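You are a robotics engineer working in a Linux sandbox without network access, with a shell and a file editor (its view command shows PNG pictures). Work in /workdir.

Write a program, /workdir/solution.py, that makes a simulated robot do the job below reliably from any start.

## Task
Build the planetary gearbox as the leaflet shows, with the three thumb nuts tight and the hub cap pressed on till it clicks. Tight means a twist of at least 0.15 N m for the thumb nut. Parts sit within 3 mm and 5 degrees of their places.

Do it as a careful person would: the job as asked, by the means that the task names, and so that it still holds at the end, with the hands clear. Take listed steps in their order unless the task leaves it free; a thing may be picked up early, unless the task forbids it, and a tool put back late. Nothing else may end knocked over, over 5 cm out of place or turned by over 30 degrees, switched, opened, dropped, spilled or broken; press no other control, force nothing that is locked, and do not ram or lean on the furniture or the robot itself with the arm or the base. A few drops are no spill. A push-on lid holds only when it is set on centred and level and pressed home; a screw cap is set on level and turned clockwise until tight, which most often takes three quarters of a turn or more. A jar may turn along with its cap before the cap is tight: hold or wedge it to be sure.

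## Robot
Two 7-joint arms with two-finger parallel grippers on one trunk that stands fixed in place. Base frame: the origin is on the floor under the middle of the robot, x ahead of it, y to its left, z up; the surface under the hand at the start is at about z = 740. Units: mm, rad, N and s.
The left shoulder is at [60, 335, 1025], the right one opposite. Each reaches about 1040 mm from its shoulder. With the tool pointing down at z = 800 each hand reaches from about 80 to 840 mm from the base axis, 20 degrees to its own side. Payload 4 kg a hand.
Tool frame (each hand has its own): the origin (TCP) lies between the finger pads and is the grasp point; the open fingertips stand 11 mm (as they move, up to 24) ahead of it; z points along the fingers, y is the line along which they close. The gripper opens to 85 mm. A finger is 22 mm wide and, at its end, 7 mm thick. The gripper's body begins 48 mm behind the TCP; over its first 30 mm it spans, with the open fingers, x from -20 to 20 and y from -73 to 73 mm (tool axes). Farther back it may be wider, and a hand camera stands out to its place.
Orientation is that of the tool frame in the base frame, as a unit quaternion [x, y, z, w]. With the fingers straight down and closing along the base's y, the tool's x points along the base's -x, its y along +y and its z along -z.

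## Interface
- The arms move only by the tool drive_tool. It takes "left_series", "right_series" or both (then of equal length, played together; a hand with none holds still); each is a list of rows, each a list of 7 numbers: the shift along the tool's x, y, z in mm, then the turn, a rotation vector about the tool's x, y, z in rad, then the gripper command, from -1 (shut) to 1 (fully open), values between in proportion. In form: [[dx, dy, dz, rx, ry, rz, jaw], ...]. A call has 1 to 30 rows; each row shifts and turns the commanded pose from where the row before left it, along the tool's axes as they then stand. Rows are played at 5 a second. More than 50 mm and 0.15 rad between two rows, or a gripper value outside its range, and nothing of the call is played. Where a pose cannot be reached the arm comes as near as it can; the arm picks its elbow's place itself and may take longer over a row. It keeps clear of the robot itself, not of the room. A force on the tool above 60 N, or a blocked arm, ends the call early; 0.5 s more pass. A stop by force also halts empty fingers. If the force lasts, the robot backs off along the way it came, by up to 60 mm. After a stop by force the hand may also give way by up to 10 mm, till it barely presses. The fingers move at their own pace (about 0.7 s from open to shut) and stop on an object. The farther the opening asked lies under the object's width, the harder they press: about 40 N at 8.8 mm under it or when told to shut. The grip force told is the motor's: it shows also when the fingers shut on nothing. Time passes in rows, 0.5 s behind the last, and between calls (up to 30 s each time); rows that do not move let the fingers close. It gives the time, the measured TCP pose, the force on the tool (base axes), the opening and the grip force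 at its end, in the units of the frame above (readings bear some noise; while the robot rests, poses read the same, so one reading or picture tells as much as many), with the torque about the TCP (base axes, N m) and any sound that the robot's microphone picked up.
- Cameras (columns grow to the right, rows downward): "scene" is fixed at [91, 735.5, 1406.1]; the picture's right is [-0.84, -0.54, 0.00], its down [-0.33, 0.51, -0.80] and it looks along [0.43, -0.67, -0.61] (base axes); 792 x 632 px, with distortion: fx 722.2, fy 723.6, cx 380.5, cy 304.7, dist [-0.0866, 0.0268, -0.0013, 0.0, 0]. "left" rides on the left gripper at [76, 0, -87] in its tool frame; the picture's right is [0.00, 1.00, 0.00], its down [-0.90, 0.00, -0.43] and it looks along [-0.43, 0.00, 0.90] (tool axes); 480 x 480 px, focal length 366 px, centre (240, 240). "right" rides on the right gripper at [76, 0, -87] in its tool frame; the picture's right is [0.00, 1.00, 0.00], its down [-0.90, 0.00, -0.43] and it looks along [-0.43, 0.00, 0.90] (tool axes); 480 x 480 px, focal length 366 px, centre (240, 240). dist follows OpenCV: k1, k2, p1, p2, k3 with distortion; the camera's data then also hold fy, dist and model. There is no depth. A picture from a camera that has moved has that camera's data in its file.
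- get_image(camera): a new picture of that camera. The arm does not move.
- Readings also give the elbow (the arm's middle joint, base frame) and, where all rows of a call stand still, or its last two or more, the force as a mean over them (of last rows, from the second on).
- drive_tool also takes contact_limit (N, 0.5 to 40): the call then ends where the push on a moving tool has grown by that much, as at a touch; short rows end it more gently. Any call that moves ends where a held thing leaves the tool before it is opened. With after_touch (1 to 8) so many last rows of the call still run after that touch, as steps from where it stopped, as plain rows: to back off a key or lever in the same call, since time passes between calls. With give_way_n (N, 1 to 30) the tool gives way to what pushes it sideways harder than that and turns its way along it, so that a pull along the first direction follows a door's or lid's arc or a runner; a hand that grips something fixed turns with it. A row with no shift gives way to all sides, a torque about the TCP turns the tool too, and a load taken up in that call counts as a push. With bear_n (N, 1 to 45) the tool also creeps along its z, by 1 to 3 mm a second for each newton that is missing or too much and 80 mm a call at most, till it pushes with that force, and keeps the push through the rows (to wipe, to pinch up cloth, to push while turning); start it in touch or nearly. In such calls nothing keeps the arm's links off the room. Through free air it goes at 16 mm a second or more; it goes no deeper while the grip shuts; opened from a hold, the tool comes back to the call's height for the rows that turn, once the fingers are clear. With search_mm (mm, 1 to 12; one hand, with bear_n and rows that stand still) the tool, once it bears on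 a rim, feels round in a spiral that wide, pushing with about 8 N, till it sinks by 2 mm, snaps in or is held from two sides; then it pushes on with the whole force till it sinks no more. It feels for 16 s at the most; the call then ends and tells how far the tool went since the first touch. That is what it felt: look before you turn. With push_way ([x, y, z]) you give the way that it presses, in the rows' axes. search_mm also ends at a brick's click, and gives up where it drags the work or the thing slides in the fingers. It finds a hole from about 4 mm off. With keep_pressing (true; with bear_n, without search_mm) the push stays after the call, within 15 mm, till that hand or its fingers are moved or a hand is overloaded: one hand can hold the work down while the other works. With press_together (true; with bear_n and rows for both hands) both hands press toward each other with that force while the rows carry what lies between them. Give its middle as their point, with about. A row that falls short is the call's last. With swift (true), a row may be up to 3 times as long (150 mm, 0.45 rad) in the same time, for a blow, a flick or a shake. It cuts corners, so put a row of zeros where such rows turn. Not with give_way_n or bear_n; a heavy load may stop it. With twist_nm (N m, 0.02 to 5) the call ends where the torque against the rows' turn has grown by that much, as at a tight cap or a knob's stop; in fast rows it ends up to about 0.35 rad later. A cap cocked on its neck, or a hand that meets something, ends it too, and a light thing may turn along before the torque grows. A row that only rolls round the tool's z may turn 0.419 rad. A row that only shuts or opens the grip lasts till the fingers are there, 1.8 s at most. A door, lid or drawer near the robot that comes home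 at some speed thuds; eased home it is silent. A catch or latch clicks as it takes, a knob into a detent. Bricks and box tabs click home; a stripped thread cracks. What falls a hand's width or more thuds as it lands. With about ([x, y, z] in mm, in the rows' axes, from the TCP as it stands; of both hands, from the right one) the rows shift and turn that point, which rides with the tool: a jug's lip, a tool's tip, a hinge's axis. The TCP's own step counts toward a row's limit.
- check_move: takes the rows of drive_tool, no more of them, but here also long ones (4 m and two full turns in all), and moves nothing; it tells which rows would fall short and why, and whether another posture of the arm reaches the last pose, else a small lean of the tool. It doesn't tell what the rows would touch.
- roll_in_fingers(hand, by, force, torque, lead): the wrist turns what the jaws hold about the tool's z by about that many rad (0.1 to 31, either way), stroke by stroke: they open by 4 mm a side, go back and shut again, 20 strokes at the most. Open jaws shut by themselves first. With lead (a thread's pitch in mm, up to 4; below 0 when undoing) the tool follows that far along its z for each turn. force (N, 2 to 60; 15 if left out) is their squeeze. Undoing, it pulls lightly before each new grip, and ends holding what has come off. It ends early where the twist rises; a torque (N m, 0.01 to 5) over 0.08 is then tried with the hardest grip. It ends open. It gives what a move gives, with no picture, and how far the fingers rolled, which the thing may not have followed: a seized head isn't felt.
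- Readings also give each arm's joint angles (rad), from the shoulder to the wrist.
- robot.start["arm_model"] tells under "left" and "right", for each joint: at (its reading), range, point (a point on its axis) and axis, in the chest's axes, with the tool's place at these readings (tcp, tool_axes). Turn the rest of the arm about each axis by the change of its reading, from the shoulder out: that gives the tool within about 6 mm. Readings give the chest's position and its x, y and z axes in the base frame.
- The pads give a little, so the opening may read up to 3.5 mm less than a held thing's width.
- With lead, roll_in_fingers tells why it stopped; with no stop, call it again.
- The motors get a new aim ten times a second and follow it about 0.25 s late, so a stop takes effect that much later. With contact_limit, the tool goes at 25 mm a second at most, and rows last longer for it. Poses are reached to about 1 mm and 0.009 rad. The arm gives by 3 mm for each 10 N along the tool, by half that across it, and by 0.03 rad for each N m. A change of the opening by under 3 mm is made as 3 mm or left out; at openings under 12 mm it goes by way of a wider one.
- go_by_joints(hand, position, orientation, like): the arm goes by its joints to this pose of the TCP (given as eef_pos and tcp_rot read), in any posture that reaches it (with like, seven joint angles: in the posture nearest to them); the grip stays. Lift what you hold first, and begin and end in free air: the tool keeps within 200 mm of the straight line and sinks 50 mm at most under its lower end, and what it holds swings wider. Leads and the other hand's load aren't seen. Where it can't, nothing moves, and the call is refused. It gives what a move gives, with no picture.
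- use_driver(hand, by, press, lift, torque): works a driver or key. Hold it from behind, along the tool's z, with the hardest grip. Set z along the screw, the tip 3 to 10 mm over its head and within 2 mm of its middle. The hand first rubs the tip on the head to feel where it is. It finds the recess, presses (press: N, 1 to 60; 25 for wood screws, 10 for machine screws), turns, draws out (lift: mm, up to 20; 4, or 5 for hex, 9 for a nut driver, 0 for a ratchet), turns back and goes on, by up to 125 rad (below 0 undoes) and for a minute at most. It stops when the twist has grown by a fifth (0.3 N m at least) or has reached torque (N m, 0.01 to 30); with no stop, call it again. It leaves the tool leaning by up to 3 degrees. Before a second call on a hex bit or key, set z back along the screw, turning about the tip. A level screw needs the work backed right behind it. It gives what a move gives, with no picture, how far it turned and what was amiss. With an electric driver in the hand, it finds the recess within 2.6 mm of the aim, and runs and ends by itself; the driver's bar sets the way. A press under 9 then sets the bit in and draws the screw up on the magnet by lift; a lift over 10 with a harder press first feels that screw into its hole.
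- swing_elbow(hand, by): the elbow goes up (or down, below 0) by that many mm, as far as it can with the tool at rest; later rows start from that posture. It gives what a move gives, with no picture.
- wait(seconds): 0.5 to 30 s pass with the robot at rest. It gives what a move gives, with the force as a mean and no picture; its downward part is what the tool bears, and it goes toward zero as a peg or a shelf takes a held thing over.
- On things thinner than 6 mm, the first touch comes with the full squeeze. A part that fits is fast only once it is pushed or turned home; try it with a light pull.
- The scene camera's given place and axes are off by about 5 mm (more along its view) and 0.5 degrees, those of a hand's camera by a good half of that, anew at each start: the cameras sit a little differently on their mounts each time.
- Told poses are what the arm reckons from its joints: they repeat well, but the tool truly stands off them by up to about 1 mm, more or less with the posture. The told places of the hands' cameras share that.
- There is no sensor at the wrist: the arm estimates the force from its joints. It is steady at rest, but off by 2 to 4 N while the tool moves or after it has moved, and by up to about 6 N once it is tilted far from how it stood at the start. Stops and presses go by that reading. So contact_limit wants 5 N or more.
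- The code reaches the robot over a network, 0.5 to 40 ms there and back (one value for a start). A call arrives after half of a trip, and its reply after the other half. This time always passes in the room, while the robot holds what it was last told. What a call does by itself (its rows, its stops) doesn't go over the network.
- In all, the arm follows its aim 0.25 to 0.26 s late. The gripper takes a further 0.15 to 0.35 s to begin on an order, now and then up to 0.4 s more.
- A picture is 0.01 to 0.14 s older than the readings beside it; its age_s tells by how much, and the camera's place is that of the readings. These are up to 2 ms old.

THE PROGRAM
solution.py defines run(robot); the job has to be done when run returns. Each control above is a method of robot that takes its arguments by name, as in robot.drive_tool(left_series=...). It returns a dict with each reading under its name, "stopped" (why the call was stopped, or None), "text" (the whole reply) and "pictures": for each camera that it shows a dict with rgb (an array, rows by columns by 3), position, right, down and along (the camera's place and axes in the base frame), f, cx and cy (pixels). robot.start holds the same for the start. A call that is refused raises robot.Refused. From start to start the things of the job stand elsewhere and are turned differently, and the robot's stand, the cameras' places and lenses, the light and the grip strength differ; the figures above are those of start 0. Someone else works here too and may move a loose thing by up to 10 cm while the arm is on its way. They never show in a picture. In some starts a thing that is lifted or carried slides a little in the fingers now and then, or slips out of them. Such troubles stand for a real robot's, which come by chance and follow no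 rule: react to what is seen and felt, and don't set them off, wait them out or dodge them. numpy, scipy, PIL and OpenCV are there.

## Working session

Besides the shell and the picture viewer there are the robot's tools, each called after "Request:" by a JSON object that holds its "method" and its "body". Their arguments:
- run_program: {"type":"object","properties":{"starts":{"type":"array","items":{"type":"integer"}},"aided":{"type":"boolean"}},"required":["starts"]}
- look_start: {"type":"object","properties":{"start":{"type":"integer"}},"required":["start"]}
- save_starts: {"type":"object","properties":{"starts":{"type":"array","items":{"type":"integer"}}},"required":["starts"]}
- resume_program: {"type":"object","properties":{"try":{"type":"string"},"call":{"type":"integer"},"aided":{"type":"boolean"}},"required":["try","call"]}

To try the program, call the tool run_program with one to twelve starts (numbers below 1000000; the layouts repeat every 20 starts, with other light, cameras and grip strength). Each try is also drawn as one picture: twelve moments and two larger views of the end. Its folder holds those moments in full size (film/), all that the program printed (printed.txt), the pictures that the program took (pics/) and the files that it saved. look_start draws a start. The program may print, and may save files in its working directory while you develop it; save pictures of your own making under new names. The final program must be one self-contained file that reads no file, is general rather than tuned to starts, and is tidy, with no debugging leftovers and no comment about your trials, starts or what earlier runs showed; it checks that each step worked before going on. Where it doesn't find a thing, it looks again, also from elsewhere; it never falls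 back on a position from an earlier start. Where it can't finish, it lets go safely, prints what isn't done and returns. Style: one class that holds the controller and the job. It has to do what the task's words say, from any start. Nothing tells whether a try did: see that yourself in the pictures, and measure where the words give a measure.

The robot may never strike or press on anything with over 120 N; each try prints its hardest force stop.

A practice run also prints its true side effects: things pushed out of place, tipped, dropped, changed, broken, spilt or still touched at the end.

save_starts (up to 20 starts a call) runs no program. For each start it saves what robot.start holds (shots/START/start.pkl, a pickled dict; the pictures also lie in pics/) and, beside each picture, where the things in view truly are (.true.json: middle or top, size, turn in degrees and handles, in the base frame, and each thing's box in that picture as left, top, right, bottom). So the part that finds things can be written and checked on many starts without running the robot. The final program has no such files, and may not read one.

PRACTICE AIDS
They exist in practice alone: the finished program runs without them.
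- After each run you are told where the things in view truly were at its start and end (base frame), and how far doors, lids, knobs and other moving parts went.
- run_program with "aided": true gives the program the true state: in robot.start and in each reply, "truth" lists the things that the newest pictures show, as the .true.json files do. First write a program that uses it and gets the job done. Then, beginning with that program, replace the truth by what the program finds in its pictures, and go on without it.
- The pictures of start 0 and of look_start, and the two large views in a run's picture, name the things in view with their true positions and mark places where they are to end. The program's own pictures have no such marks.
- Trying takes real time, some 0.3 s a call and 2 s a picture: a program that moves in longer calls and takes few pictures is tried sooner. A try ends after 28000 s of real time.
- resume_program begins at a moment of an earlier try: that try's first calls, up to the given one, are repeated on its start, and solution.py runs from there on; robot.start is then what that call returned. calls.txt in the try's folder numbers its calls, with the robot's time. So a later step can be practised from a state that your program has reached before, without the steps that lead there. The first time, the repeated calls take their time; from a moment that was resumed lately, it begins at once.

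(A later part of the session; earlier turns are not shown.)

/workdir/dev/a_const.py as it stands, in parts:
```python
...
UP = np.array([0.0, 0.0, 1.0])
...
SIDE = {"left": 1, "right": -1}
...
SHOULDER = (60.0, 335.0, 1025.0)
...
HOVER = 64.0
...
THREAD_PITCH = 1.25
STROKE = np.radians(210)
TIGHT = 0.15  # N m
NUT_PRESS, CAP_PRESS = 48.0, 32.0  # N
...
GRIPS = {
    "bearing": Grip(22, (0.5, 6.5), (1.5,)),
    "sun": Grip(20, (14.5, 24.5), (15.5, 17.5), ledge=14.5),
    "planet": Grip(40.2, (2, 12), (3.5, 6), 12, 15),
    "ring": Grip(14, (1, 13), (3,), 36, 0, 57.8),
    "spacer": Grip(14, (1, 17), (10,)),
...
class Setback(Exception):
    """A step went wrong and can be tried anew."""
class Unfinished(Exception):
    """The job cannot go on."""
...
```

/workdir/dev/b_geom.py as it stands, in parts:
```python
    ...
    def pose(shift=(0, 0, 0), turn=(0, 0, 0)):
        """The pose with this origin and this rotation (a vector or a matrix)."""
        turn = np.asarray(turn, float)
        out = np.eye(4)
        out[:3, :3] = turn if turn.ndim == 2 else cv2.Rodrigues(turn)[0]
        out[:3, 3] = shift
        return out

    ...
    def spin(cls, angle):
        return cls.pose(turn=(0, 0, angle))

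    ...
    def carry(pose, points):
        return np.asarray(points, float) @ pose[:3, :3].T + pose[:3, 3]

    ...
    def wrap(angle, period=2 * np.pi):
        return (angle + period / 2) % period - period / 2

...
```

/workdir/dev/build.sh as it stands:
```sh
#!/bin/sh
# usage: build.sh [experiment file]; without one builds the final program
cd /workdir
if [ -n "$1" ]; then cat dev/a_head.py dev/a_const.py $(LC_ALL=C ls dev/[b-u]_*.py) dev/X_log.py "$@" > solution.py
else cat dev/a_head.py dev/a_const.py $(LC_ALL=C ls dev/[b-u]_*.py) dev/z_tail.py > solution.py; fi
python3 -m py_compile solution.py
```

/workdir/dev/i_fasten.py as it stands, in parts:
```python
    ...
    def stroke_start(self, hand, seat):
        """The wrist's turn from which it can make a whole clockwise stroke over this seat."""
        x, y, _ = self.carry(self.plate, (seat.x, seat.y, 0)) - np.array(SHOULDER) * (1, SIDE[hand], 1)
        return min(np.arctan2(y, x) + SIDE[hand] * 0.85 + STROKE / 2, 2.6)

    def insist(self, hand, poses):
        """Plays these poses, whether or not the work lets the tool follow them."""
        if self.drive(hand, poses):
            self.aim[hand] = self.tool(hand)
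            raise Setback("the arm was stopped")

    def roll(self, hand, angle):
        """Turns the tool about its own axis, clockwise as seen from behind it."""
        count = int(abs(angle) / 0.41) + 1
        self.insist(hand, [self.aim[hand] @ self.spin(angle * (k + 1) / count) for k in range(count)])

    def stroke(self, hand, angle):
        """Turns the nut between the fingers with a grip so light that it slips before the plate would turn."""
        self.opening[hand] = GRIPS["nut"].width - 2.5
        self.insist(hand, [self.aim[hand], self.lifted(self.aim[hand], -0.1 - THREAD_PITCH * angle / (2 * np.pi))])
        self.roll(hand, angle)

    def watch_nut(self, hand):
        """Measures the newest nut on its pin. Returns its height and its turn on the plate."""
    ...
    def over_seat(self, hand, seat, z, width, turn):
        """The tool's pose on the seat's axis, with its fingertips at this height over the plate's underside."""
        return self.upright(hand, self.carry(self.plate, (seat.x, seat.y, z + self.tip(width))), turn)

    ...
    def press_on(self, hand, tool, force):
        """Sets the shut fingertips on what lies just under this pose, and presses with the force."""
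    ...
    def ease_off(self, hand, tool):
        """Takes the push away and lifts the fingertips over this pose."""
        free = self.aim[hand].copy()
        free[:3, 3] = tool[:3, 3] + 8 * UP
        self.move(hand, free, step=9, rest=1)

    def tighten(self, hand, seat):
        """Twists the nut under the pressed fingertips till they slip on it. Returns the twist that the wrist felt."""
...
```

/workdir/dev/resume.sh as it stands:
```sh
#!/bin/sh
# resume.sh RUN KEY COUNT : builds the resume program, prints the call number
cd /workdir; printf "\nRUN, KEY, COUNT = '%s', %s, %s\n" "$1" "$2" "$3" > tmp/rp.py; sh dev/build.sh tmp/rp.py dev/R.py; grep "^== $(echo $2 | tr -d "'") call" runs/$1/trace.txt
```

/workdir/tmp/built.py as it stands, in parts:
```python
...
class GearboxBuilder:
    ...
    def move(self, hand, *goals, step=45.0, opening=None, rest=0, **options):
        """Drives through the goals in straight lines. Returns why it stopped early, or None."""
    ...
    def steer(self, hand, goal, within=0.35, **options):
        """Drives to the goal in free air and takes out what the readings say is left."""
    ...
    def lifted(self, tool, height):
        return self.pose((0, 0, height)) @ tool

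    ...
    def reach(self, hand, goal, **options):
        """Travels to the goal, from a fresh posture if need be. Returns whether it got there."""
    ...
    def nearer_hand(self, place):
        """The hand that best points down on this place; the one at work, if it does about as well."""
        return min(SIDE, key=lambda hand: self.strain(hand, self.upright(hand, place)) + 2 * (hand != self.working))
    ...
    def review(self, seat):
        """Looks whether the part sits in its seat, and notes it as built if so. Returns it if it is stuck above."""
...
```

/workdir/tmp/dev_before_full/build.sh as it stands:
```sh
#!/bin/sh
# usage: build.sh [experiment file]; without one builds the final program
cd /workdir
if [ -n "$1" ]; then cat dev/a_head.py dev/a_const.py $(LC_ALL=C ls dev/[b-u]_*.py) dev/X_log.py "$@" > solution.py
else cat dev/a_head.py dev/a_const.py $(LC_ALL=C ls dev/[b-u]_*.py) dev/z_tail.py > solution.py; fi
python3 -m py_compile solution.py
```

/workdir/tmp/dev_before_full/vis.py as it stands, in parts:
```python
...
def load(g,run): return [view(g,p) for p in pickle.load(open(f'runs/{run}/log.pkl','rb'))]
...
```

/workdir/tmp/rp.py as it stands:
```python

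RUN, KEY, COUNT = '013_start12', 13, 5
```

```bash
cd /workdir && cat dev/i_fasten.py dev/j_job.py dev/z_tail.py dev/X_log.py dev/F.py dev/R.py
```

```text
    # ------------------------------------------------------------------ the nuts and the cap

    def stroke_start(self, hand, seat):
        """The wrist's turn from which it can make a whole clockwise stroke over this seat."""
        x, y, _ = self.carry(self.plate, (seat.x, seat.y, 0)) - np.array(SHOULDER) * (1, SIDE[hand], 1)
        return min(np.arctan2(y, x) + SIDE[hand] * 0.85 + STROKE / 2, 2.6)

    def insist(self, hand, poses):
        """Plays these poses, whether or not the work lets the tool follow them."""
        if self.drive(hand, poses):
            self.aim[hand] = self.tool(hand)
            raise Setback("the arm was stopped")

    def roll(self, hand, angle):
        """Turns the tool about its own axis, clockwise as seen from behind it."""
        count = int(abs(angle) / 0.41) + 1
        self.insist(hand, [self.aim[hand] @ self.spin(angle * (k + 1) / count) for k in range(count)])

    def stroke(self, hand, angle):
        """Turns the nut between the fingers with a grip so light that it slips before the plate would turn."""
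        self.opening[hand] = GRIPS["nut"].width - 2.5
        self.insist(hand, [self.aim[hand], self.lifted(self.aim[hand], -0.1 - THREAD_PITCH * angle / (2 * np.pi))])
        self.roll(hand, angle)

    def watch_nut(self, hand):
        """Measures the newest nut on its pin. Returns its height and its turn on the plate."""
        view, (_, nut) = self.look(hand), self.built[-1]
        if not self.track_plate(view):
            raise Setback("the plate is not where it was")
        best = max((self.fit("nut", self.plate @ nut @ self.pose((0, 0, z), (0, 0, turn)), [view], (0.2, 0.2, 1.5, 0.005, 0.005, 0.2),
                             (3, 2, 1.5, 1, 1)) for z in (-1, 2, 5) for turn in self.turns("nut")), key=lambda fit: fit.support)
        if best.support < SEEN:
            raise Setback("the nut is not seen on its pin")
        seen = np.linalg.inv(self.plate) @ best.pose
        self.built[-1] = "nut", self.pose((*nut[:2, 3], seen[2, 3]), (0, 0, self.yaw(seen)))
        return seen[2, 3], self.yaw(seen)

    def over_seat(self, hand, seat, z, width, turn):
        """The tool's pose on the seat's axis, with its fingertips at this height over the plate's underside."""
        return self.upright(hand, self.carry(self.plate, (seat.x, seat.y, z + self.tip(width))), turn)

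    def run_down(self, hand, seat):
        """Spins the nut down its thread, stroke by stroke, till it has all but reached the spider."""
        grip, turn = GRIPS["nut"], self.stroke_start(hand, seat)
        if not self.reach(hand, self.over_seat(hand, seat, HOVER + 8, grip.width, turn), opening=grip.width + 8):
            raise Setback("the nut is out of reach")
        for _ in range(18):
            z, _ = self.watch_nut(hand)
            angle = (z - seat.z - 0.5) / THREAD_PITCH * 2 * np.pi
            if angle < 0.4:
                return
            if self.steer(hand, self.over_seat(hand, seat, z + grip.levels[0], grip.width, turn), 0.6, step=5, contact_limit=9):
                raise Setback("the fingers touch something beside the nut")
            self.stroke(hand, min(angle, STROKE))
            self.move(hand, opening=grip.width + 8, rest=1)
            self.roll(hand, -min(angle, STROKE))
            if angle < STROKE:
                return
        raise Unfinished("a nut does not go down its thread")

    def press_on(self, hand, tool, force):
        """Sets the shut fingertips on what lies just under this pose, and presses with the force."""
        self.move(hand, self.lifted(self.aim[hand], max(tool[2, 3] + 6 - self.aim[hand][2, 3], 0)), step=8)
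        self.move(hand, self.lifted(tool, 6), rest=1)
        self.move(hand, opening=0, rest=1)
        self.steer(hand, self.lifted(tool, 2))
        unloaded = self.reading[hand + "_force"][2]
        for _ in range(9):
            missing = force - (self.reading[hand + "_force"][2] - unloaded)
            if missing < 2.5:
                return
            self.bear(hand, tool, min(0.55 * missing, 8), 0)
        raise Setback("the fingers find nothing to press on")

    def bear(self, hand, tool, depth, angle):
        """Presses so much deeper and turns by the angle, and keeps the fingertips from straying off this pose."""
        inward = (np.array(SHOULDER) * (1, SIDE[hand], 1) - tool[:3, 3]) * (1, 1, 0)
        astray = (self.tool(hand) - tool)[:3, 3] * (1, 1, 0)
        shift = depth * (0.19 * inward / np.linalg.norm(inward) - UP) - astray * max(1 - 1.2 / (np.linalg.norm(astray) + 1e-9), 0)
        steps = [self.pose(shift * share) @ self.aim[hand] @ self.spin(angle * share) for share in (0.5, 1, 1)]
        if np.linalg.norm(astray) > 6:
            raise Setback("the fingers do not stay on the part")
        self.insist(hand, steps)

    def ease_off(self, hand, tool):
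        """Takes the push away and lifts the fingertips over this pose."""
        free = self.aim[hand].copy()
        free[:3, 3] = tool[:3, 3] + 8 * UP
        self.move(hand, free, step=9, rest=1)

    def tighten(self, hand, seat):
        """Twists the nut under the pressed fingertips till they slip on it. Returns the twist that the wrist felt."""
        step = np.radians(15)
        z, before = self.watch_nut(hand)
        tool = self.over_seat(hand, seat, z + self.models["nut"].height, 0, self.stroke_start(hand, seat))
        self.press_on(hand, tool, NUT_PRESS)
        loaded, twists = self.reading[hand + "_ft_torque"][2], []
        for _ in range(round(STROKE / step)):
            self.bear(hand, tool, 0, step)
            z, turn = self.watch_nut(hand)
            follows = abs(self.wrap(turn - before + step, 2 * step)) < 0.4 * step
            twists = [] if follows else twists + [self.reading[hand + "_ft_torque"][2]]
            before = turn
            if len(twists) == 4:
                break
        self.ease_off(hand, tool)
        if len(twists) < 4 or z > seat.z + 1.2:
            return 0.0
        return np.mean(twists[1:]) - (loaded + self.reading[hand + "_ft_torque"][2]) / 2

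    def screw_down(self, seat):
        hand = self.nearer_hand(self.carry(self.plate, (seat.x, seat.y, HOVER + 30)))
        self.run_down(hand, seat)
        if not any(self.tighten(hand, seat) > TIGHT for _ in range(3)):
            raise Setback("the nut is not felt to be tight")

    def snap_cap(self, seat):
        """Presses the cap home, unless it has clicked already."""
        if not self.clicked:
            hand = self.nearer_hand(self.carry(self.plate, (0, 0, seat.z + 50)))
            tool = self.over_seat(hand, seat, seat.z + self.models["cap"].height + 1, 0, 0)
            if self.reach(hand, self.lifted(tool, 15), opening=0):
                self.press_on(hand, tool, CAP_PRESS)
                self.ease_off(hand, tool)
        if not self.clicked:
            raise Setback("the cap has not clicked")

    # ------------------------------------------------------------------ the job

    def look_round(self):
        """Finds the plate, learns on it how each camera sits, and maps the table."""
        for hand in SIDE:
            self.set_posture(hand)
        self.find_plate()
        close, wide = {}, {}
        for hand in (self.working, OTHER[self.working]):
            close[hand], wide[hand] = self.calibrate(hand), self.overview(hand)
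        wood, seen = self.wood_map([view for hand in SIDE for view in close[hand] + wide[hand]])
        self.chart_table(wood, seen)
        self.sightings = self.note_sightings(wide["left"]) + self.note_sightings(wide["right"])
        self.boards = [self.find_board(hand, wide[hand]).pose for hand in SIDE]
        self.chart_ground(wood)
        for hand in SIDE:
            self.survey(wide[hand])

    def free_hand(self):
        """Lifts the working hand clear, and sets down on the table what it holds. Returns where, or None."""
        hand, place = self.working, None
        try:
            if not self.held and 5 < self.width(hand) < 77:
                self.move(hand, opening=self.width(hand) + 8, rest=1)
            self.move(hand, self.lifted(self.aim[hand], max(self.rise(hand, self.aim[hand]), 0)), step=6)
            if self.held:
                goal, _ = self.set_down(hand, self.held.name, self.held.pose)
                self.put_down(hand, goal)
                place = goal[:3, 3]
        except Setback as setback:
            print(setback)
            self.let_go(hand, self.width(hand) + 10)
        return place

    def install(self, seat):
        """Finds a part for this seat and fits it."""
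        count, part, place = len(self.built), None, None
        self.bad_grasps = []
        for _ in range(TRIES):
            part = part or (place is not None and self.inspect(seat.name, place + 8 * UP, 45)) or self.locate(seat.name)
            place = self.carry(part.pose, self.models[seat.name].middle) - 8 * UP
            try:
                plan = self.choose_plan(part, seat)
                taken, part = self.pick(plan.part, plan.hold), None
                if not taken:
                    continue
                if not plan.seats:
                    self.put_down(plan.hold.hand, plan.goal)
                    place = plan.goal[:3, 3]
                    continue
                self.insert(plan.hold.hand, seat)
            except Setback as setback:
                print(setback)
                below = self.tool(self.working)[:3, 3] * (1, 1, 0) + TABLE * UP
                place = self.free_hand()
                place = below if place is None else place
            part = self.review(seat)
            if len(self.built) > count:
                return
        raise Unfinished(f"a {seat.name} could not be fitted")

    def fasten(self, seat):
        """Tightens a nut or presses the cap home. Returns whether that is done."""
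        for _ in range(3):
            try:
                (self.screw_down if seat.name == "nut" else self.snap_cap)(seat)
                return True
            except Setback as setback:
                print(setback)
                self.free_hand()
                self.view_seat(seat)
        return False

    def build(self):
        """Works through the leaflet, and ends with the hands clear."""
        undone = []
        try:
            self.look_round()
            for seat in LEAFLET:
                self.clicked = False
                self.install(seat)
                if seat.name in ("nut", "cap") and not self.fasten(seat):
                    undone.append(f"a {seat.name} is not known to be fast")
        except (Unfinished, self.robot.Refused) as trouble:
            print(trouble)
        undone += [f"a {seat.name} is not fitted" for seat in LEAFLET[len(self.built):]]
        print("Not done: " + "; ".join(undone) if undone else "The gearbox is built.")
        self.free_hand()
        self.park(self.working)


def run(robot):
    GearboxBuilder(robot).build()


import pickle, time, traceback, functools
np.set_printoptions(suppress=True, linewidth=200, precision=2)
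TR = open('trace.txt', 'w')


def tr(*a):
    print(*a, file=TR, flush=True)


def ps(P):
    return f"{P[:3, 3]} r{np.degrees(Rotation.from_matrix(P[:3, :3]).as_rotvec()).round(1)}"


class Tap:
    def __init__(s, robot):
        s.r, s.n, s.start, s.Refused, s.calls = robot, 0, robot.start, robot.Refused, []

    def __getattr__(s, name):
        def f(**kw):
            out = getattr(s.r, name)(**kw)
            s.n += 1
            if name != 'get_image':
                h = kw.get('hand') or ('left' if 'left_series' in kw else 'right')
                s.calls.append((s.n, name, kw, {k: v for k, v in out.items() if k != 'pictures'}))
                o = {k: v for k, v in kw.items() if not k.endswith('series') and k != 'hand'}
                if out.get('heard'): tr(f"    #{s.n} HEARD {out['heard']}")
                if name != 'check_move' and out.get('stopped') and 'as much as was asked' not in out['stopped']:
                    tr(f"    #{s.n} t{out['t']:.0f} {name} {o} pos{np.array(out[h + '_eef_pos'])} F{np.array(out[h + '_force'])} w{out[h + '_width']} stop={str(out['stopped'])[:int(s.__dict__.get('chars', 110))]}")
            return out
        return f


class Dev(GearboxBuilder):
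    def __init__(self, robot):
        super().__init__(Tap(robot))
        self.log, self.tag, self.states, self.t0 = [], '', {}, time.time()

    def make_view(self, hand, picture, tool, width):
        v = super().make_view(hand, picture, tool, width)
        import sys
        f, names = sys._getframe(2), []
        while f and len(names) < 3:
            names.append(f.f_code.co_name); f = f.f_back
        self.log.append(dict(hand=hand, rgb=cv2.imencode('.png', picture['rgb'])[1], f=picture['f'], cx=picture['cx'], cy=picture['cy'], tool=tool, width=width,
                             tag=(self.tag, *names), t=self.reading['t'], plate=self.plate, built=list(self.built), held=self.held and dict(vars(self.held)), call=self.robot.n))
        return v

    def keep(self, key):
        import zlib
        self.states[key] = (self.robot.n, zlib.compress(pickle.dumps({k: v for k, v in vars(self).items() if k not in ('robot', 'models', 'log', 'states', 'reading', 't0')}), 1))
        tr(f"== {key} call {self.robot.n} t{self.reading['t']:.0f} real {time.time() - self.t0:.0f}")

    def restore(self, run, key):
        import zlib
        n, st = pickle.load(open(f'/workdir/runs/{run}/log.pkl', 'rb'))['states'][key]
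        vars(self).update(pickle.loads(zlib.decompress(st) if st[0] == 0x78 else st)); self.robot.n = n
        self.reading = self.robot.r.wait(seconds=0.5); self.robot.n += 1

    def save(self):
        pickle.dump(dict(log=self.log, mount=self.mount, wood=self.wood, plate=self.plate, boards=self.boards, states=self.states, calls=self.robot.calls), open('log.pkl', 'wb'))

    def v(self):
        return f'v{len(self.log) - 1}'

    def install(self, seat):
        self.tag = seat.name
        self.keep(len(self.built)); tr(seat.name)
        return super().install(seat)

    def fasten(self, seat):
        self.keep(f'f{len(self.built) - 1}')
        return super().fasten(seat)

    def survey(self, views):
        super().survey(views); tr('  survey', views[0].hand, self.v(), len(self.sightings))

    def find_plate(self):
        super().find_plate(); tr('  find_plate', self.v(), ps(self.plate))

    def inspect(self, name, place, *a):
        p = super().inspect(name, place, *a)
        tr('  inspect', self.v(), place.round(), p and f'{p.pose[:3, 3]} tilt {np.degrees(self.tilt(p.pose)):.0f} s{p.support:.2f}')
        return p

    def within_reach(self, hand, *goals):
        r = super().within_reach(hand, *goals)
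        if not r: tr('  short', hand, self.robot.calls[-1][3]['text'][22:150])
        return r

    def choose_plan(self, part, seat):
        t = time.time(); p = super().choose_plan(part, seat); hold = p.hold; W = p.part.pose @ hold.tool
        tr(f'  plan {hold.hand} {"seats" if p.seats else "SHIFT"} cost {p.cost:.1f}/{hold.cost:.1f} open {hold.opening} turn {np.degrees(self.wrist_turn(hold.hand, W)).round()} in tool {np.linalg.inv(hold.tool)[:3, 3]}',
           '' if p.seats else f'to {ps(p.goal)} turn {np.degrees(self.wrist_turn(hold.hand, p.goal @ hold.tool)).round()} {time.time() - t:.0f}s')
        return p

    def pick(self, part, hold):
        ok = super().pick(part, hold)
        tr('  pick', self.v(), ok, 'w', self.width(hold.hand), 'grip', self.reading[hold.hand + '_grasp_force'])
        return ok

    def measure_held(self, view):
        a = self.held.pose
        r = super().measure_held(view); b = self.held.pose
        d, w = b[:3, 3] - a[:3, 3], np.degrees(self.rotvec(b @ np.linalg.inv(a)))
        tr('  held', self.v(), 'shift', d, 'turn', w.round(1), f's{r.support:.2f}', 'SLID' if np.abs(d).max() > 1 or abs(w[1]) > 2 else '')
        return r

    def track_plate(self, view, *o):
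        a = self.plate
        r = super().track_plate(view, *o); d, w = self.plate[:3, 3] - a[:3, 3], np.degrees(self.rotvec(self.plate @ np.linalg.inv(a)))
        if not r or np.abs(d).max() > 1.2 or abs(w[2]) > .7: tr('  plate', self.v(), d, w, r)
        return r

    def off(self, hand, target):
        T = self.tool(hand)
        return (T[:3, :3].T @ (T @ self.held.pose - self.plate @ target)[:3, 3])[:2]

    def lower(self, hand, seat, target):
        o = self.off(hand, target)
        super().lower(hand, seat, target)
        tr(f'  lower gap {self.gap(hand, target):.1f}', o, self.off(hand, target), 'turn', np.degrees(self.wrist_turn(hand, self.tool(hand))).round())

    def wriggle(self, hand, seat, target):
        super().wriggle(hand, seat, target)
        if seat.name in WRIGGLES: tr(f'  wriggle gap {self.gap(hand, target):.1f}')

    def review(self, seat):
        n = len(self.built); fits = []; orig = self.fit
        def fit(name, *a, **k):
            f = orig(name, *a, **k)
            if name == seat.name and a[2][2] == 2: fits.append(f)
            return f
        self.fit = fit
        try: r = super().review(seat)
        finally: del self.fit
        b = max(fits, key=lambda f: f.support)
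        tr('  review', self.v(), 'SEATED' if len(self.built) > n else 'STUCK' if r else 'ABSENT', (np.linalg.inv(self.plate) @ b.pose)[:3, 3] - (seat.x, seat.y, seat.z), f'tilt {np.degrees(self.tilt(b.pose)):.1f} s{b.support:.2f}', [round(float(np.degrees(self.yaw(p)) % 30)) for n, p in self.built if n in ('sun', 'planet')])
        return r

    def watch_nut(self, hand):
        z, a = super().watch_nut(hand); r = self.reading
        tr(f'    nut {self.v()} z {z:.2f} yaw {np.degrees(a) % 30:.1f} Q {r[hand + "_ft_torque"][2]} F {r[hand + "_force"]} off', (self.tool(hand) - self.plate @ self.built[-1][1])[:2, 3])
        return z, a

    def tighten(self, hand, seat):
        q = super().tighten(hand, seat); tr(f'  tighten {q:.2f} Q after {self.reading[hand + "_ft_torque"][2]}')
        return q

    def press_on(self, hand, tool, force):
        super().press_on(hand, tool, force); tr('  pressed', self.reading[hand + '_force'], 'Q', self.reading[hand + '_ft_torque'][2], (self.tool(hand) - tool)[:3, 3], (self.aim[hand] - tool)[:3, 3])


def print(*a, file=None, flush=False):
    import builtins
    builtins.print(*a, file=file, flush=flush)
    if file is None: builtins.print('!!', *a, file=TR, flush=True)


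def run(robot):
    g = Dev(robot)
    try:
        g.build()
    finally:
        g.keep('end')
        g.save()


def run(robot):
    global LEAFLET
    g = Dev(robot)
    try:
        g.restore(RUN, KEY)
        g.look_round = lambda: None
        todo = LEAFLET[len(g.built):]
        g.clicked = False
        if str(KEY).startswith('f'):
            print(g.fasten(LEAFLET[len(g.built) - 1]))
        for seat in todo[:COUNT]:
            g.clicked = False
            g.install(seat)
            if seat.name in ("nut", "cap"):
                print(g.fasten(seat))
        g.park(g.working)
    except Unfinished as e:
        print(e)
    finally:
        g.keep('end')
        g.save()
```

```bash
cd /workdir && sed -i '/g.look_round = lambda/d' dev/R.py && sh dev/resume.sh 013_start12 13 5
```

```text
== 13 call 349 t427
```

Request:
{"method": "resume_program", "body": {"try": "013_start12", "call": 349}}

```text
start 12: the program ran to its end; ended at 1036 s after 473 calls; force stops 0; side effects: none; picture: runs/023_start12/film.png
truly, at the start (base frame, mm): gearbox plate middle [528.0, -10.0, 766.0], turned -80.0 degrees; ball bearing middle [344.0, 325.0, 758.0], turned -87.0 degrees; ball bearing middle [346.0, 266.0, 758.0], turned -87.0 degrees; ball bearing middle [349.0, 206.0, 758.0], turned -87.0 degrees; ball bearing middle [352.0, 146.0, 758.0], turned -87.0 degrees; planet gear middle [420.0, 334.0, 756.0], turned 173.0 degrees; gear spacer middle [589.0, 263.0, 758.0], turned -119.0 degrees; planet gear middle [418.0, 239.0, 756.0], turned -76.0 degrees; gear spacer middle [482.0, 185.0, 758.0], turned 45.0 degrees; planet gear middle [421.0, 138.0, 756.0], turned -28.0 degrees; gear spacer middle [494.0, 131.0, 758.0],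 turned 85.0 degrees; sun gear middle [498.0, 272.0, 761.0], turned -80.0 degrees; ring gear middle [503.0, -183.0, 756.0], turned -88.0 degrees; spider plate middle [565.0, -343.0, 758.0], turned -73.0 degrees; hand wheel middle [404.0, -364.0, 772.0], turned -165.0 degrees; thumb nut middle [404.0, -166.0, 756.0], turned -77.0 degrees
truly, at the end (base frame, mm): gearbox plate middle [531.0, 3.0, 766.0], turned -82.0 degrees; planet gear middle [566.0, 8.0, 757.0], turned 91.0 degrees; gear spacer middle [566.0, 8.0, 766.0], turned 156.0 degrees; planet gear middle [509.0, 32.0, 757.0], turned -28.0 degrees; planet gear middle [517.0, -30.0, 757.0], turned -29.0 degrees; gear spacer middle [509.0, 31.0, 766.0], turned 122.0 degrees; sun gear middle [531.0, 4.0, 762.0], turned -61.0 degrees; ring gear middle [531.0, 3.0, 757.0], turned -140.0 degrees; spider plate middle [539.0, 4.0, 779.0], turned -82.0 degrees; thumb nut middle [566.0, 8.0, 790.0], turned -123.0 degrees; parts board middle [480.0, -262.0, 756.0], turned -93.0 degrees; parts board middle [452.0, 240.0, 750.0], turned -87.0 degrees
True
True
True
True
```

```bash
cd /workdir && cat runs/023_start12/trace.txt
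```

```text
== 13 call 350 t428 real 1
nut
  inspect v1 [ 307. -140.  756.] [ 304.64 -140.71  739.31] tilt 0 s0.64
  plan left seats cost 2.4/1.9 open 38 turn [ 0. -0. -3.] in tool [-0.   -0.   29.39] 
  pick v2 True w 25.0 grip 26.6
  held v3 shift [-0.27  0.13 -0.04] turn [ 0.  -0.4  0.4] s0.61 
  lower gap 7.0 [0.06 0.1 ] [0.18 0.01] turn [ -0.  -0. 120.]
  held v4 shift [-0.07  0.07 -0.05] turn [ 0.  -0.4 -0.1] s0.62 
  review v5 SEATED [-0.19  0.28  5.85] tilt 0.4 s0.66 [21, 25, 23, 23]
== f13 call 374 t462 real 54
    nut v6 z 49.60 yaw 4.5 Q -0.01 F [0.2, 1.7, -0.4] off [ 0.3  -0.02]
    nut v7 z 49.02 yaw 5.6 Q -0.02 F [0.8, 1.1, 0.0] off [-0.53 -2.1 ]
  plate v8 [ 1.22  1.23 -0.11] [-0.02  0.02  0.37] True
    nut v8 z 48.17 yaw 5.5 Q 0.02 F [0.2, -0.2, -0.9] off [-1.72 -1.77]
    nut v9 z 47.62 yaw 6.4 Q -0.1 F [1.0, 0.5, 0.6] off [-1.52 -1.14]
  plate v10 [ 1.41  0.95 -0.07] [-0.01 -0.01  0.14] True
    nut v10 z 46.90 yaw 7.4 Q -0.11 F [0.9, 1.7, -1.4] off [-1.41 -1.77]
  plate v11 [1.29 0.79 0.23] [-0.01  0.    0.06] True
    nut v11 z 46.12 yaw 10.4 Q 0.05 F [1.3, 0.4, -0.5] off [-1.29 -1.21]
  plate v12 [1.77 0.75 0.12] [-0.01 -0.   -0.13] True
    nut v12 z 45.39 yaw 10.0 Q -0.16 F [1.6, 1.2, -0.5] off [-1.37 -1.39]
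  plate v13 [ 1.25  0.59 -0.09] [-0.01 -0.01  0.04] True
    nut v13 z 44.69 yaw 12.6 Q -0.19 F [1.0, 1.4, -1.0] off [-1.11 -0.91]
  plate v14 [1.67 1.49 0.02] [-0.01  0.   -0.09] True
    nut v14 z 43.95 yaw 13.1 Q 0.11 F [0.8, 0.5, -0.3] off [-1.29 -1.65]
    nut v15 z 43.31 yaw 6.6 Q 0.01 F [1.5, 1.1, 0.4] off [-0.68 -2.  ]
  pressed [-3.2, 2.3, 46.9] Q 0.05 [-0.52  1.35 -0.45] [ -5.45   3.35 -32.42]
    nut v16 z 43.35 yaw 20.4 Q 0.07 F [-2.8, 1.9, 46.9] off [-0.02  1.48]
    nut v17 z 43.16 yaw 4.9 Q 0.01 F [-1.3, 3.3, 45.5] off [0.16 1.34]
    nut v18 z 43.08 yaw 20.6 Q -0.01 F [-1.9, 2.0, 45.6] off [0.42 1.15]
    nut v19 z 42.93 yaw 5.5 Q -0.12 F [-2.9, 0.8, 43.9] off [0.64 1.01]
    nut v20 z 42.93 yaw 20.1 Q -0.08 F [-1.9, 2.4, 45.3] off [0.92 0.66]
    nut v21 z 43.39 yaw 11.0 Q 0.16 F [-5.2, 3.4, 45.6] off [0.68 0.03]
    nut v22 z 43.56 yaw 3.7 Q 0.13 F [-3.4, 2.3, 44.4] off [-0.43 -0.83]
    nut v23 z 42.85 yaw 1.4 Q 0.29 F [-6.9, 2.4, 44.9] off [-1.82 -2.02]
    nut v24 z 43.34 yaw 3.1 Q 0.11 F [-12.7, 2.4, 46.6] off [-3.17 -2.74]
    nut v25 z 43.51 yaw 4.5 Q 0.33 F [-16.4, -0.7, 47.9] off [-4.29 -2.63]
  tighten 0.23 Q after -0.03
!! True
== 14 call 471 t594 real 346
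nut
  inspect v27 [ 368. -278.  756.] [ 369.39 -276.53  748.46] tilt 0 s0.63
  plan right seats cost 4.1/3.5 open 38 turn [-0.  0. -3.] in tool [ 0.    0.   29.39] 
  pick v28 True w 25.0 grip 27.0
  held v29 shift [-0.32 -0.07  0.03] turn [-0.  -0.4 -0.6] s0.65 
  lower gap 7.1 [ 0.16 -0.38] [ 0.44 -0.23] turn [-0.  0. 95.]
  held v30 shift [-0.14 -0.04  0.03] turn [ 0.  -0.3  0. ] s0.71 
  review v31 SEATED [-0.08 -0.14  6.87] tilt 1.0 s0.73 [21, 25, 23, 23]
== f14 call 496 t627 real 400
    nut v32 z 49.60 yaw 9.8 Q 0.06 F [-0.1, -0.3, -1.0] off [-0.39 -0.31]
    nut v33 z 48.87 yaw 10.7 Q 0.4 F [0.8, -0.2, -0.5] off [ 0.16 -0.84]
    nut v34 z 48.22 yaw 10.9 Q 0.08 F [0.0, -0.8, -1.0] off [ 1.   -0.61]
    nut v35 z 47.40 yaw 14.4 Q 0.17 F [0.1, -0.7, -0.6] off [ 0.61 -0.75]
    nut v36 z 46.63 yaw 16.4 Q 0.36 F [-0.7, 0.7, -0.4] off [ 0.76 -0.62]
    nut v37 z 45.73 yaw 16.1 Q 0.27 F [-1.2, 1.0, -1.9] off [ 1.63 -0.1 ]
    nut v38 z 45.13 yaw 17.9 Q 0.21 F [-0.8, -0.9, -1.1] off [ 0.94 -0.91]
    nut v39 z 44.38 yaw 17.6 Q 0.14 F [-0.9, 0.1, -1.4] off [ 0.64 -1.12]
    nut v40 z 43.66 yaw 18.0 Q 0.25 F [-0.2, -0.6, -1.4] off [ 0.69 -0.71]
    nut v41 z 43.14 yaw 6.2 Q 0.04 F [-1.1, -0.4, -0.8] off [1.05 0.13]
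  pressed [-5.9, -5.7, 44.8] Q 0.17 [-1.49 -0.15  0.36] [ -3.87  -3.54 -28.22]
    nut v42 z 42.92 yaw 19.9 Q 0.2 F [-6.2, -4.7, 41.9] off [-1.52 -0.12]
    nut v43 z 42.66 yaw 3.8 Q 0.22 F [-8.2, -4.2, 44.2] off [-1.55  0.18]
    nut v44 z 42.43 yaw 20.3 Q 0.2 F [-7.5, -4.3, 43.3] off [-1.51  0.38]
    nut v45 z 42.54 yaw 5.3 Q -0.11 F [-8.2, -4.2, 42.8] off [-1.43  0.58]
    nut v46 z 42.67 yaw 22.0 Q 0.1 F [-9.8, -3.4, 43.0] off [-1.29  0.73]
    nut v47 z 42.84 yaw 7.2 Q 0.25 F [-8.6, -3.5, 42.0] off [-1.13  0.89]
    nut v48 z 43.62 yaw 21.7 Q 0.21 F [-7.7, -3.4, 40.8] off [-0.81  0.91]
    nut v49 z 43.28 yaw 6.5 Q 0.15 F [-7.7, -2.4, 42.1] off [-0.35  0.88]
    nut v50 z 43.73 yaw 21.3 Q 0.2 F [-7.1, -1.7, 40.5] off [0.19 0.75]
    nut v51 z 43.61 yaw 5.8 Q 0.19 F [-8.2, -1.8, 41.1] off [0.43 0.61]
    nut v52 z 43.48 yaw 22.6 Q 0.37 F [-7.8, -1.9, 40.8] off [0.61 0.27]
    nut v53 z 43.08 yaw 16.5 Q 0.29 F [-5.1, -3.4, 40.7] off [ 1.74 -1.14]
    nut v54 z 43.10 yaw 15.6 Q 0.49 F [-5.2, -4.2, 41.7] off [ 2.7  -2.71]
    nut v55 z 43.18 yaw 18.3 Q 0.39 F [-1.9, -10.3, 42.1] off [ 3.17 -4.56]
  tighten 0.00 Q after 0.09
    nut v56 z 42.69 yaw 16.6 Q 0.09 F [-0.1, 0.0, -1.1] off [-0.44 -0.45]
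  pressed [-3.6, -4.4, 45.8] Q 0.22 [-0.37 -0.06  0.05] [ -4.73  -3.81 -29.98]
    nut v57 z 43.57 yaw 9.0 Q 0.44 F [-4.4, -7.2, 45.4] off [-0.16 -0.81]
    nut v58 z 43.18 yaw 8.1 Q 0.6 F [-4.4, -8.2, 46.9] off [ 0.38 -2.3 ]
    nut v59 z 42.98 yaw 7.9 Q 0.55 F [-5.6, -12.8, 47.2] off [ 0.07 -4.05]
    nut v60 z 42.93 yaw 8.1 Q 0.45 F [-8.4, -20.0, 48.7] off [-0.7  -5.14]
  tighten 0.40 Q after 0.04
!! True
== 15 call 619 t781 real 727
nut
  inspect v62 [ 403. -166.  756.] [ 403.78 -166.02  748.66] tilt 0 s0.63
  plan right seats cost 0.9/0.6 open 38 turn [-0.  0. 59.] in tool [-0.    0.   29.39] 
  pick v63 True w 25.0 grip 27.0
  held v64 shift [-0.29 -0.01  0.05] turn [ 0.  -0.2 -0.2] s0.67 
  lower gap 7.5 [-0.33  0.21] [ 0.17 -0.04] turn [ 0. -0. 90.]
  held v65 shift [-0.07 -0.01  0.  ] turn [-0.  -0.2  0. ] s0.70 
  review v66 SEATED [ 0.06 -0.4   6.21] tilt 0.5 s0.76 [21, 25, 23, 22]
== f15 call 644 t811 real 772
    nut v67 z 49.53 yaw 18.7 Q 0.21 F [0.1, -0.7, -1.3] off [-0.33  0.27]
    nut v68 z 48.90 yaw 19.9 Q 0.2 F [-0.3, 0.0, -1.4] off [0.59 0.07]
    nut v69 z 48.23 yaw 20.7 Q 0.12 F [0.5, 0.8, -1.5] off [ 0.9  -0.28]
    nut v70 z 47.52 yaw 25.0 Q 0.21 F [-1.3, 0.1, -1.0] off [ 1.72 -0.54]
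    nut v71 z 46.65 yaw 27.0 Q 0.15 F [-0.3, 0.0, -0.7] off [1.37 0.24]
    nut v72 z 45.97 yaw 27.0 Q 0.3 F [-0.2, 0.9, -2.1] off [-0.42 -0.13]
  plate v73 [-0.77  0.21 -0.05] [-0.01  0.02 -0.81] True
    nut v73 z 45.26 yaw 29.5 Q 0.14 F [0.1, 0.5, -0.6] off [ 2.21 -0.42]
  plate v74 [-1.08  0.58  0.05] [-0.01  0.02 -0.73] True
    nut v74 z 44.41 yaw 29.5 Q 0.29 F [0.5, -0.4, -0.1] off [ 1.71 -1.38]
    nut v75 z 43.72 yaw 29.9 Q 0.17 F [-1.3, -0.3, -0.8] off [ 0.6  -0.48]
    nut v76 z 43.32 yaw 1.2 Q 0.38 F [-1.0, 0.3, -1.0] off [ 0.56 -0.53]
  pressed [-3.1, -4.4, 45.8] Q 0.26 [-0.65  0.48 -0.1 ] [ -4.85  -3.23 -28.65]
    nut v77 z 43.81 yaw 14.2 Q 0.06 F [-4.1, -3.2, 45.6] off [-0.55  0.53]
    nut v78 z 43.57 yaw 29.3 Q 0.17 F [-4.3, -4.7, 44.1] off [-0.46  0.57]
    nut v79 z 43.81 yaw 13.9 Q 0.22 F [-2.7, -4.0, 44.2] off [-0.3  0.7]
    nut v80 z 43.93 yaw 1.6 Q 0.21 F [-4.4, -3.4, 44.3] off [-0.08  0.47]
    nut v81 z 44.04 yaw 15.1 Q 0.24 F [-5.5, -3.6, 44.2] off [0.2  0.31]
    nut v82 z 44.06 yaw 0.7 Q 0.04 F [-5.2, -3.0, 44.7] off [0.39 0.16]
    nut v83 z 43.48 yaw 17.5 Q 0.13 F [-5.0, -3.1, 44.3] off [ 0.53 -0.04]
    nut v84 z 43.99 yaw 0.6 Q 0.3 F [-5.3, -4.7, 43.3] off [ 0.69 -0.27]
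    nut v85 z 43.51 yaw 17.5 Q 0.07 F [-5.6, -4.2, 44.6] off [ 0.71 -0.56]
    nut v86 z 43.85 yaw 29.9 Q 0.25 F [-5.7, -3.3, 44.2] off [ 0.77 -0.92]
    nut v87 z 43.17 yaw 23.7 Q 0.42 F [-4.0, -6.2, 43.4] off [ 1.42 -2.08]
    nut v88 z 42.88 yaw 23.6 Q 0.57 F [-2.2, -9.2, 43.3] off [ 2.86 -4.11]
    nut v89 z 42.87 yaw 19.0 Q 0.48 F [-1.3, -14.4, 44.9] off [ 2.67 -5.48]
    nut v90 z 42.79 yaw 19.3 Q 0.52 F [-2.0, -20.6, 44.6] off [ 2.12 -6.5 ]
  tighten 0.21 Q after 0.36
!! True
== 16 call 741 t938 real 986
wheel
  inspect v91 [ 400. -406.  756.] None
  inspect v93 [ 399. -367.  756.] [ 404.14 -364.13  749.36] tilt 0 s0.70
  plan right seats cost 0.8/0.3 open 63 turn [-0.  0. -7.] in tool [ 0.    0.   58.35] 
  pick v94 True w 49.5 grip 26.3
  held v95 shift [-0.09  0.1   0.04] turn [-0.   0.1 -0.2] s0.62 
  lower gap 8.7 [0.1  0.59] [0.7  0.42] turn [0. 0. 2.]
  lower gap -0.2 [-0.41  0.73] [-0.36  1.01] turn [ 0.  0. 34.]
  wriggle gap -0.2
  held v96 shift [ 0.02  0.07 -0.08] turn [-0.1 -0.3 -0.1] s0.63 
  review v97 SEATED [-0.03  0.39  0.83] tilt 0.9 s0.62 [20, 23, 24, 24]
== 17 call 771 t973 real 1028
cap
  inspect v99 [ 289. -314.  756.] [ 288.   -313.92  739.86] tilt 0 s0.66
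  plan right SHIFT cost 8.7/1.2 open 35 turn [-22.  12. -58.] in tool [10.76  0.   27.57] to [370. -40. 740.] r[ 0.  0. 60.] turn [-24.   0.  -0.] 3s
  pick v100 True w 21.8 grip 26.7
  inspect v102 [370. -40. 748.] [370.14 -40.05 739.74] tilt 0 s0.57
  plan right seats cost 0.9/0.3 open 35 turn [-0.  0.  1.] in tool [ 0.    0.   30.62] 
  pick v103 True w 21.8 grip 27.1
  held v104 shift [ 0.03 -0.05  0.12] turn [-0.   0.4  0.1] s0.62 
  lower gap -0.1 [-0.15  0.52] [1.02 0.44] turn [-0. -0. -2.]
  held v105 shift [-0.19 -0.02 -0.11] turn [-0.  -0.2 -0. ] s0.69 
  review v106 SEATED [-0.44  0.57  1.4 ] tilt 0.6 s0.66 [21, 23, 24, 23]
== f17 call 808 t1019 real 1067
    #818 HEARD snap
  pressed [-1.7, -2.2, 31.5] Q 0.34 [ 0.01  1.03 -3.22] [ -4.18  -3.   -25.08]
!! True
== end call 822 t1036 real 1085
```

View /workdir/runs/023_start12/film.png

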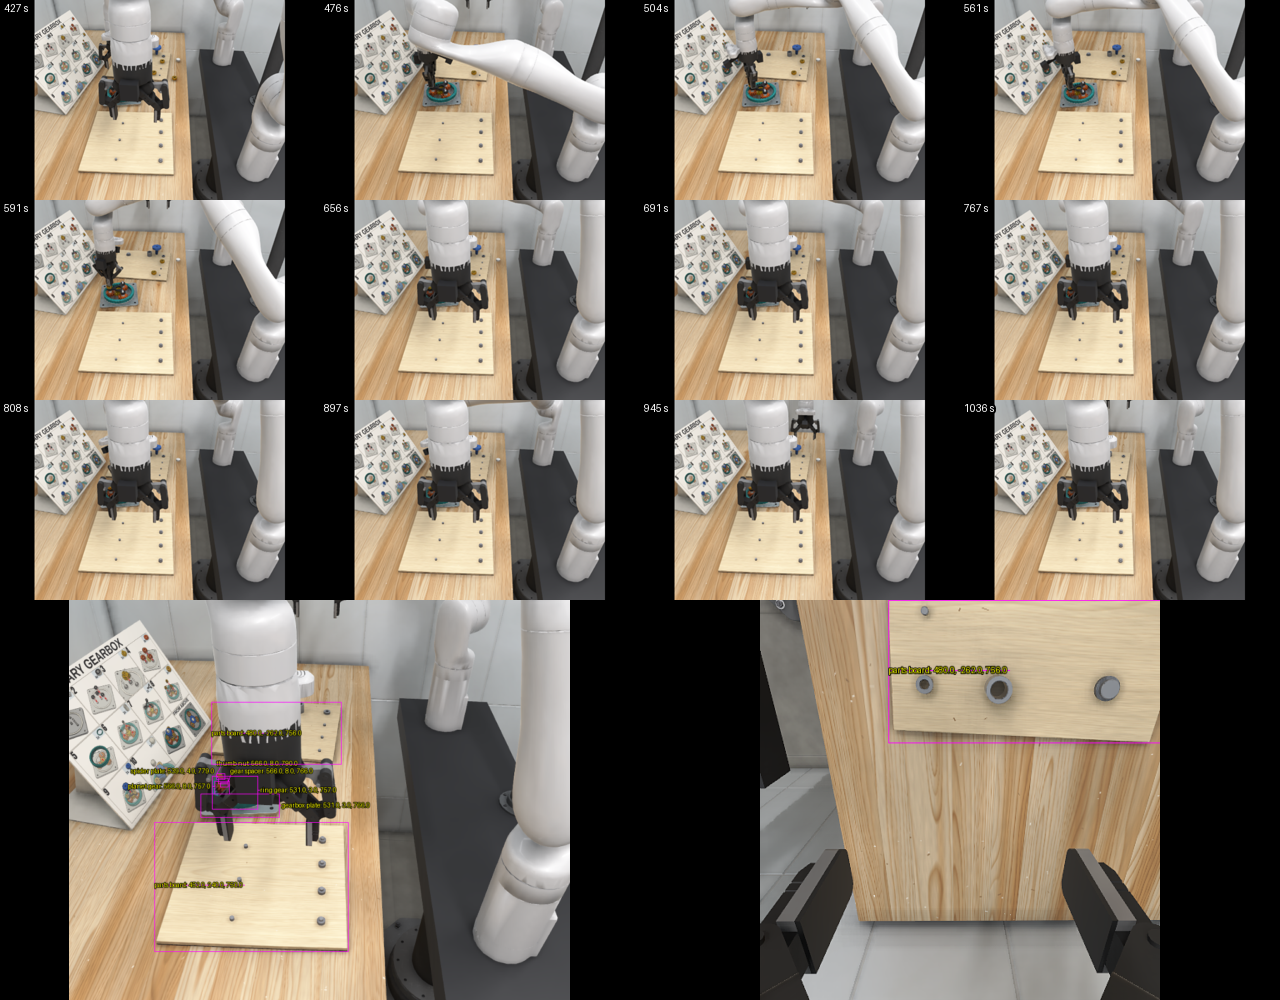

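```bash
cd /workdir && cat tmp/ed.py && cat > tmp/e1.py <<'EOF'
from ed import sub, between
f='dev/i_fasten.py'
s=open(f).read()
a=s.index('    def run_down'); b=s.index('    def press_on')
s=s[:a]+'''    def twist(self, hand):
        return self.reading[hand + "_ft_torque"][2]

    def run_down(self, hand, seat):
        """Spins the nut down its thread, stroke by stroke, till it has all but reached the spider.

        Returns the twists that the wrist felt with no load.
        """
        grip, turn = GRIPS["nut"], self.stroke_start(hand, seat)
        if not self.reach(hand, self.over_seat(hand, seat, HOVER + 8, grip.width, turn), opening=grip.width + 8):
            raise Setback("the nut is out of reach")
        idle, pins, offset = [], [], np.zeros(3)
        for _ in range(18):
            z, _ = self.watch_nut(hand)
            idle.append(self.twist(hand))
            pins.append(self.carry(self.plate, (seat.x, seat.y, 0)) * (1, 1, 0))
            if len(pins) > 1:  # a stroke off the pin's axis drags the plate along
                offset = np.clip(offset - 0.4 * (pins[-1] - pins[-2]), -1.5, 1.5)
            angle = (z - seat.z - 0.3) / THREAD_PITCH * 2 * np.pi
            if angle < 0.5:
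                return idle
            tool = self.pose(offset) @ self.over_seat(hand, seat, z + grip.levels[0], grip.width, turn)
            if self.steer(hand, tool, 0.6, step=5, contact_limit=9):
                raise Setback("the fingers touch something beside the nut")
            self.stroke(hand, min(angle, STROKE))
            self.move(hand, opening=grip.width + 8, rest=1)
            self.roll(hand, -min(angle, STROKE))
            if angle < STROKE:
                return idle
        raise Unfinished("a nut does not go down its thread")

'''+s[b:]
a=s.index('    def bear'); b=s.index('    def ease_off')
s=s[:a]+'''    def astray(self, hand, tool):
        return (self.tool(hand) - tool)[:3, 3] * (1, 1, 0)

    def bear(self, hand, tool, depth, angle):
        """Presses so much deeper and turns by the angle, and keeps the fingertips from straying off this pose."""
        inward = (np.array(SHOULDER) * (1, SIDE[hand], 1) - tool[:3, 3]) * (1, 1, 0)
        astray = self.astray(hand, tool)
        if np.linalg.norm(astray) > 6:
            raise Setback("the fingers do not stay on the part")
        shift = depth * (0.19 * inward / np.linalg.norm(inward) - UP)
        shift -= astray * max(1 - 1.2 / (np.linalg.norm(astray) + 1e-9), 0)
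        self.insist(hand, [self.pose(shift * s) @ self.aim[hand] @ self.spin(angle * s) for s in (0.5, 1, 1)])

'''+s[b:]
a=s.index('    def tighten')
s=s[:a]+'''    def tighten(self, hand, seat):
        """Twists the nut under the pressed fingertips till they slip on it. Returns the twists felt as they slip."""
        step, twists = np.radians(15), []
        z, before = self.watch_nut(hand)
        tool = self.over_seat(hand, seat, z + self.models["nut"].height, 0, self.stroke_start(hand, seat))
        self.press_on(hand, tool, NUT_PRESS)
        for _ in range(round(STROKE / step)):
            self.bear(hand, tool, 0, step)
            z, turn = self.watch_nut(hand)
            lags = abs(self.wrap(turn - before, 2 * step)) < 0.4 * step
            twists = twists + [self.twist(hand)] if lags and z < seat.z + 1.5 else []
            before = turn
            if len(twists) == 3 or np.linalg.norm(self.astray(hand, tool)) > 4.5:
                break
        self.ease_off(hand, tool)
        return twists

    def screw_down(self, seat):
        """Runs the nut down, and tightens it at least twice over, till the twist is felt."""
        hand = self.nearer_hand(self.carry(self.plate, (seat.x, seat.y, HOVER + 30)))
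        idle, slips = self.run_down(hand, seat), []
        for _ in range(5):
            idle.append(self.twist(hand))
            twists = self.tighten(hand, seat)
            slips += [twists] * (len(twists) > 1)
            if len(slips) > 1 and np.mean(slips[-2] + slips[-1]) - np.mean(idle) > TIGHT:
                return
        raise Setback("the nut is not felt to be tight")

    def snap_cap(self, seat):
        """Presses the cap home, and looks whether it sits on the wheel."""
        hand = self.nearer_hand(self.carry(self.plate, (0, 0, seat.z + 50)))
        tool = self.over_seat(hand, seat, seat.z + self.models["cap"].height + 1, 0, 0)
        if not self.reach(hand, self.lifted(tool, 15), opening=0):
            raise Setback("the cap is out of reach")
        self.press_on(hand, tool, CAP_PRESS)
        self.ease_off(hand, tool)
        self.built.pop()
        self.review(seat)
        if not self.clicked:
            raise Setback("the cap has not clicked")
'''
open(f,'w').write(s)
EOF
PYTHONPATH=tmp python3 tmp/e1.py
```

```text
def sub(f,a,b,n=1):
    f='/workdir/dev/'+f if '/' not in f else f
    s=open(f).read(); assert s.count(a)>=1,(f,a); open(f,'w').write(s.replace(a,b,n))
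def between(f,a,b,new):
    f='/workdir/dev/'+f if '/' not in f else f
    s=open(f).read(); i=s.index(a); j=s.index(b,i) if b else len(s); open(f,'w').write(s[:i]+new+s[j:])
```

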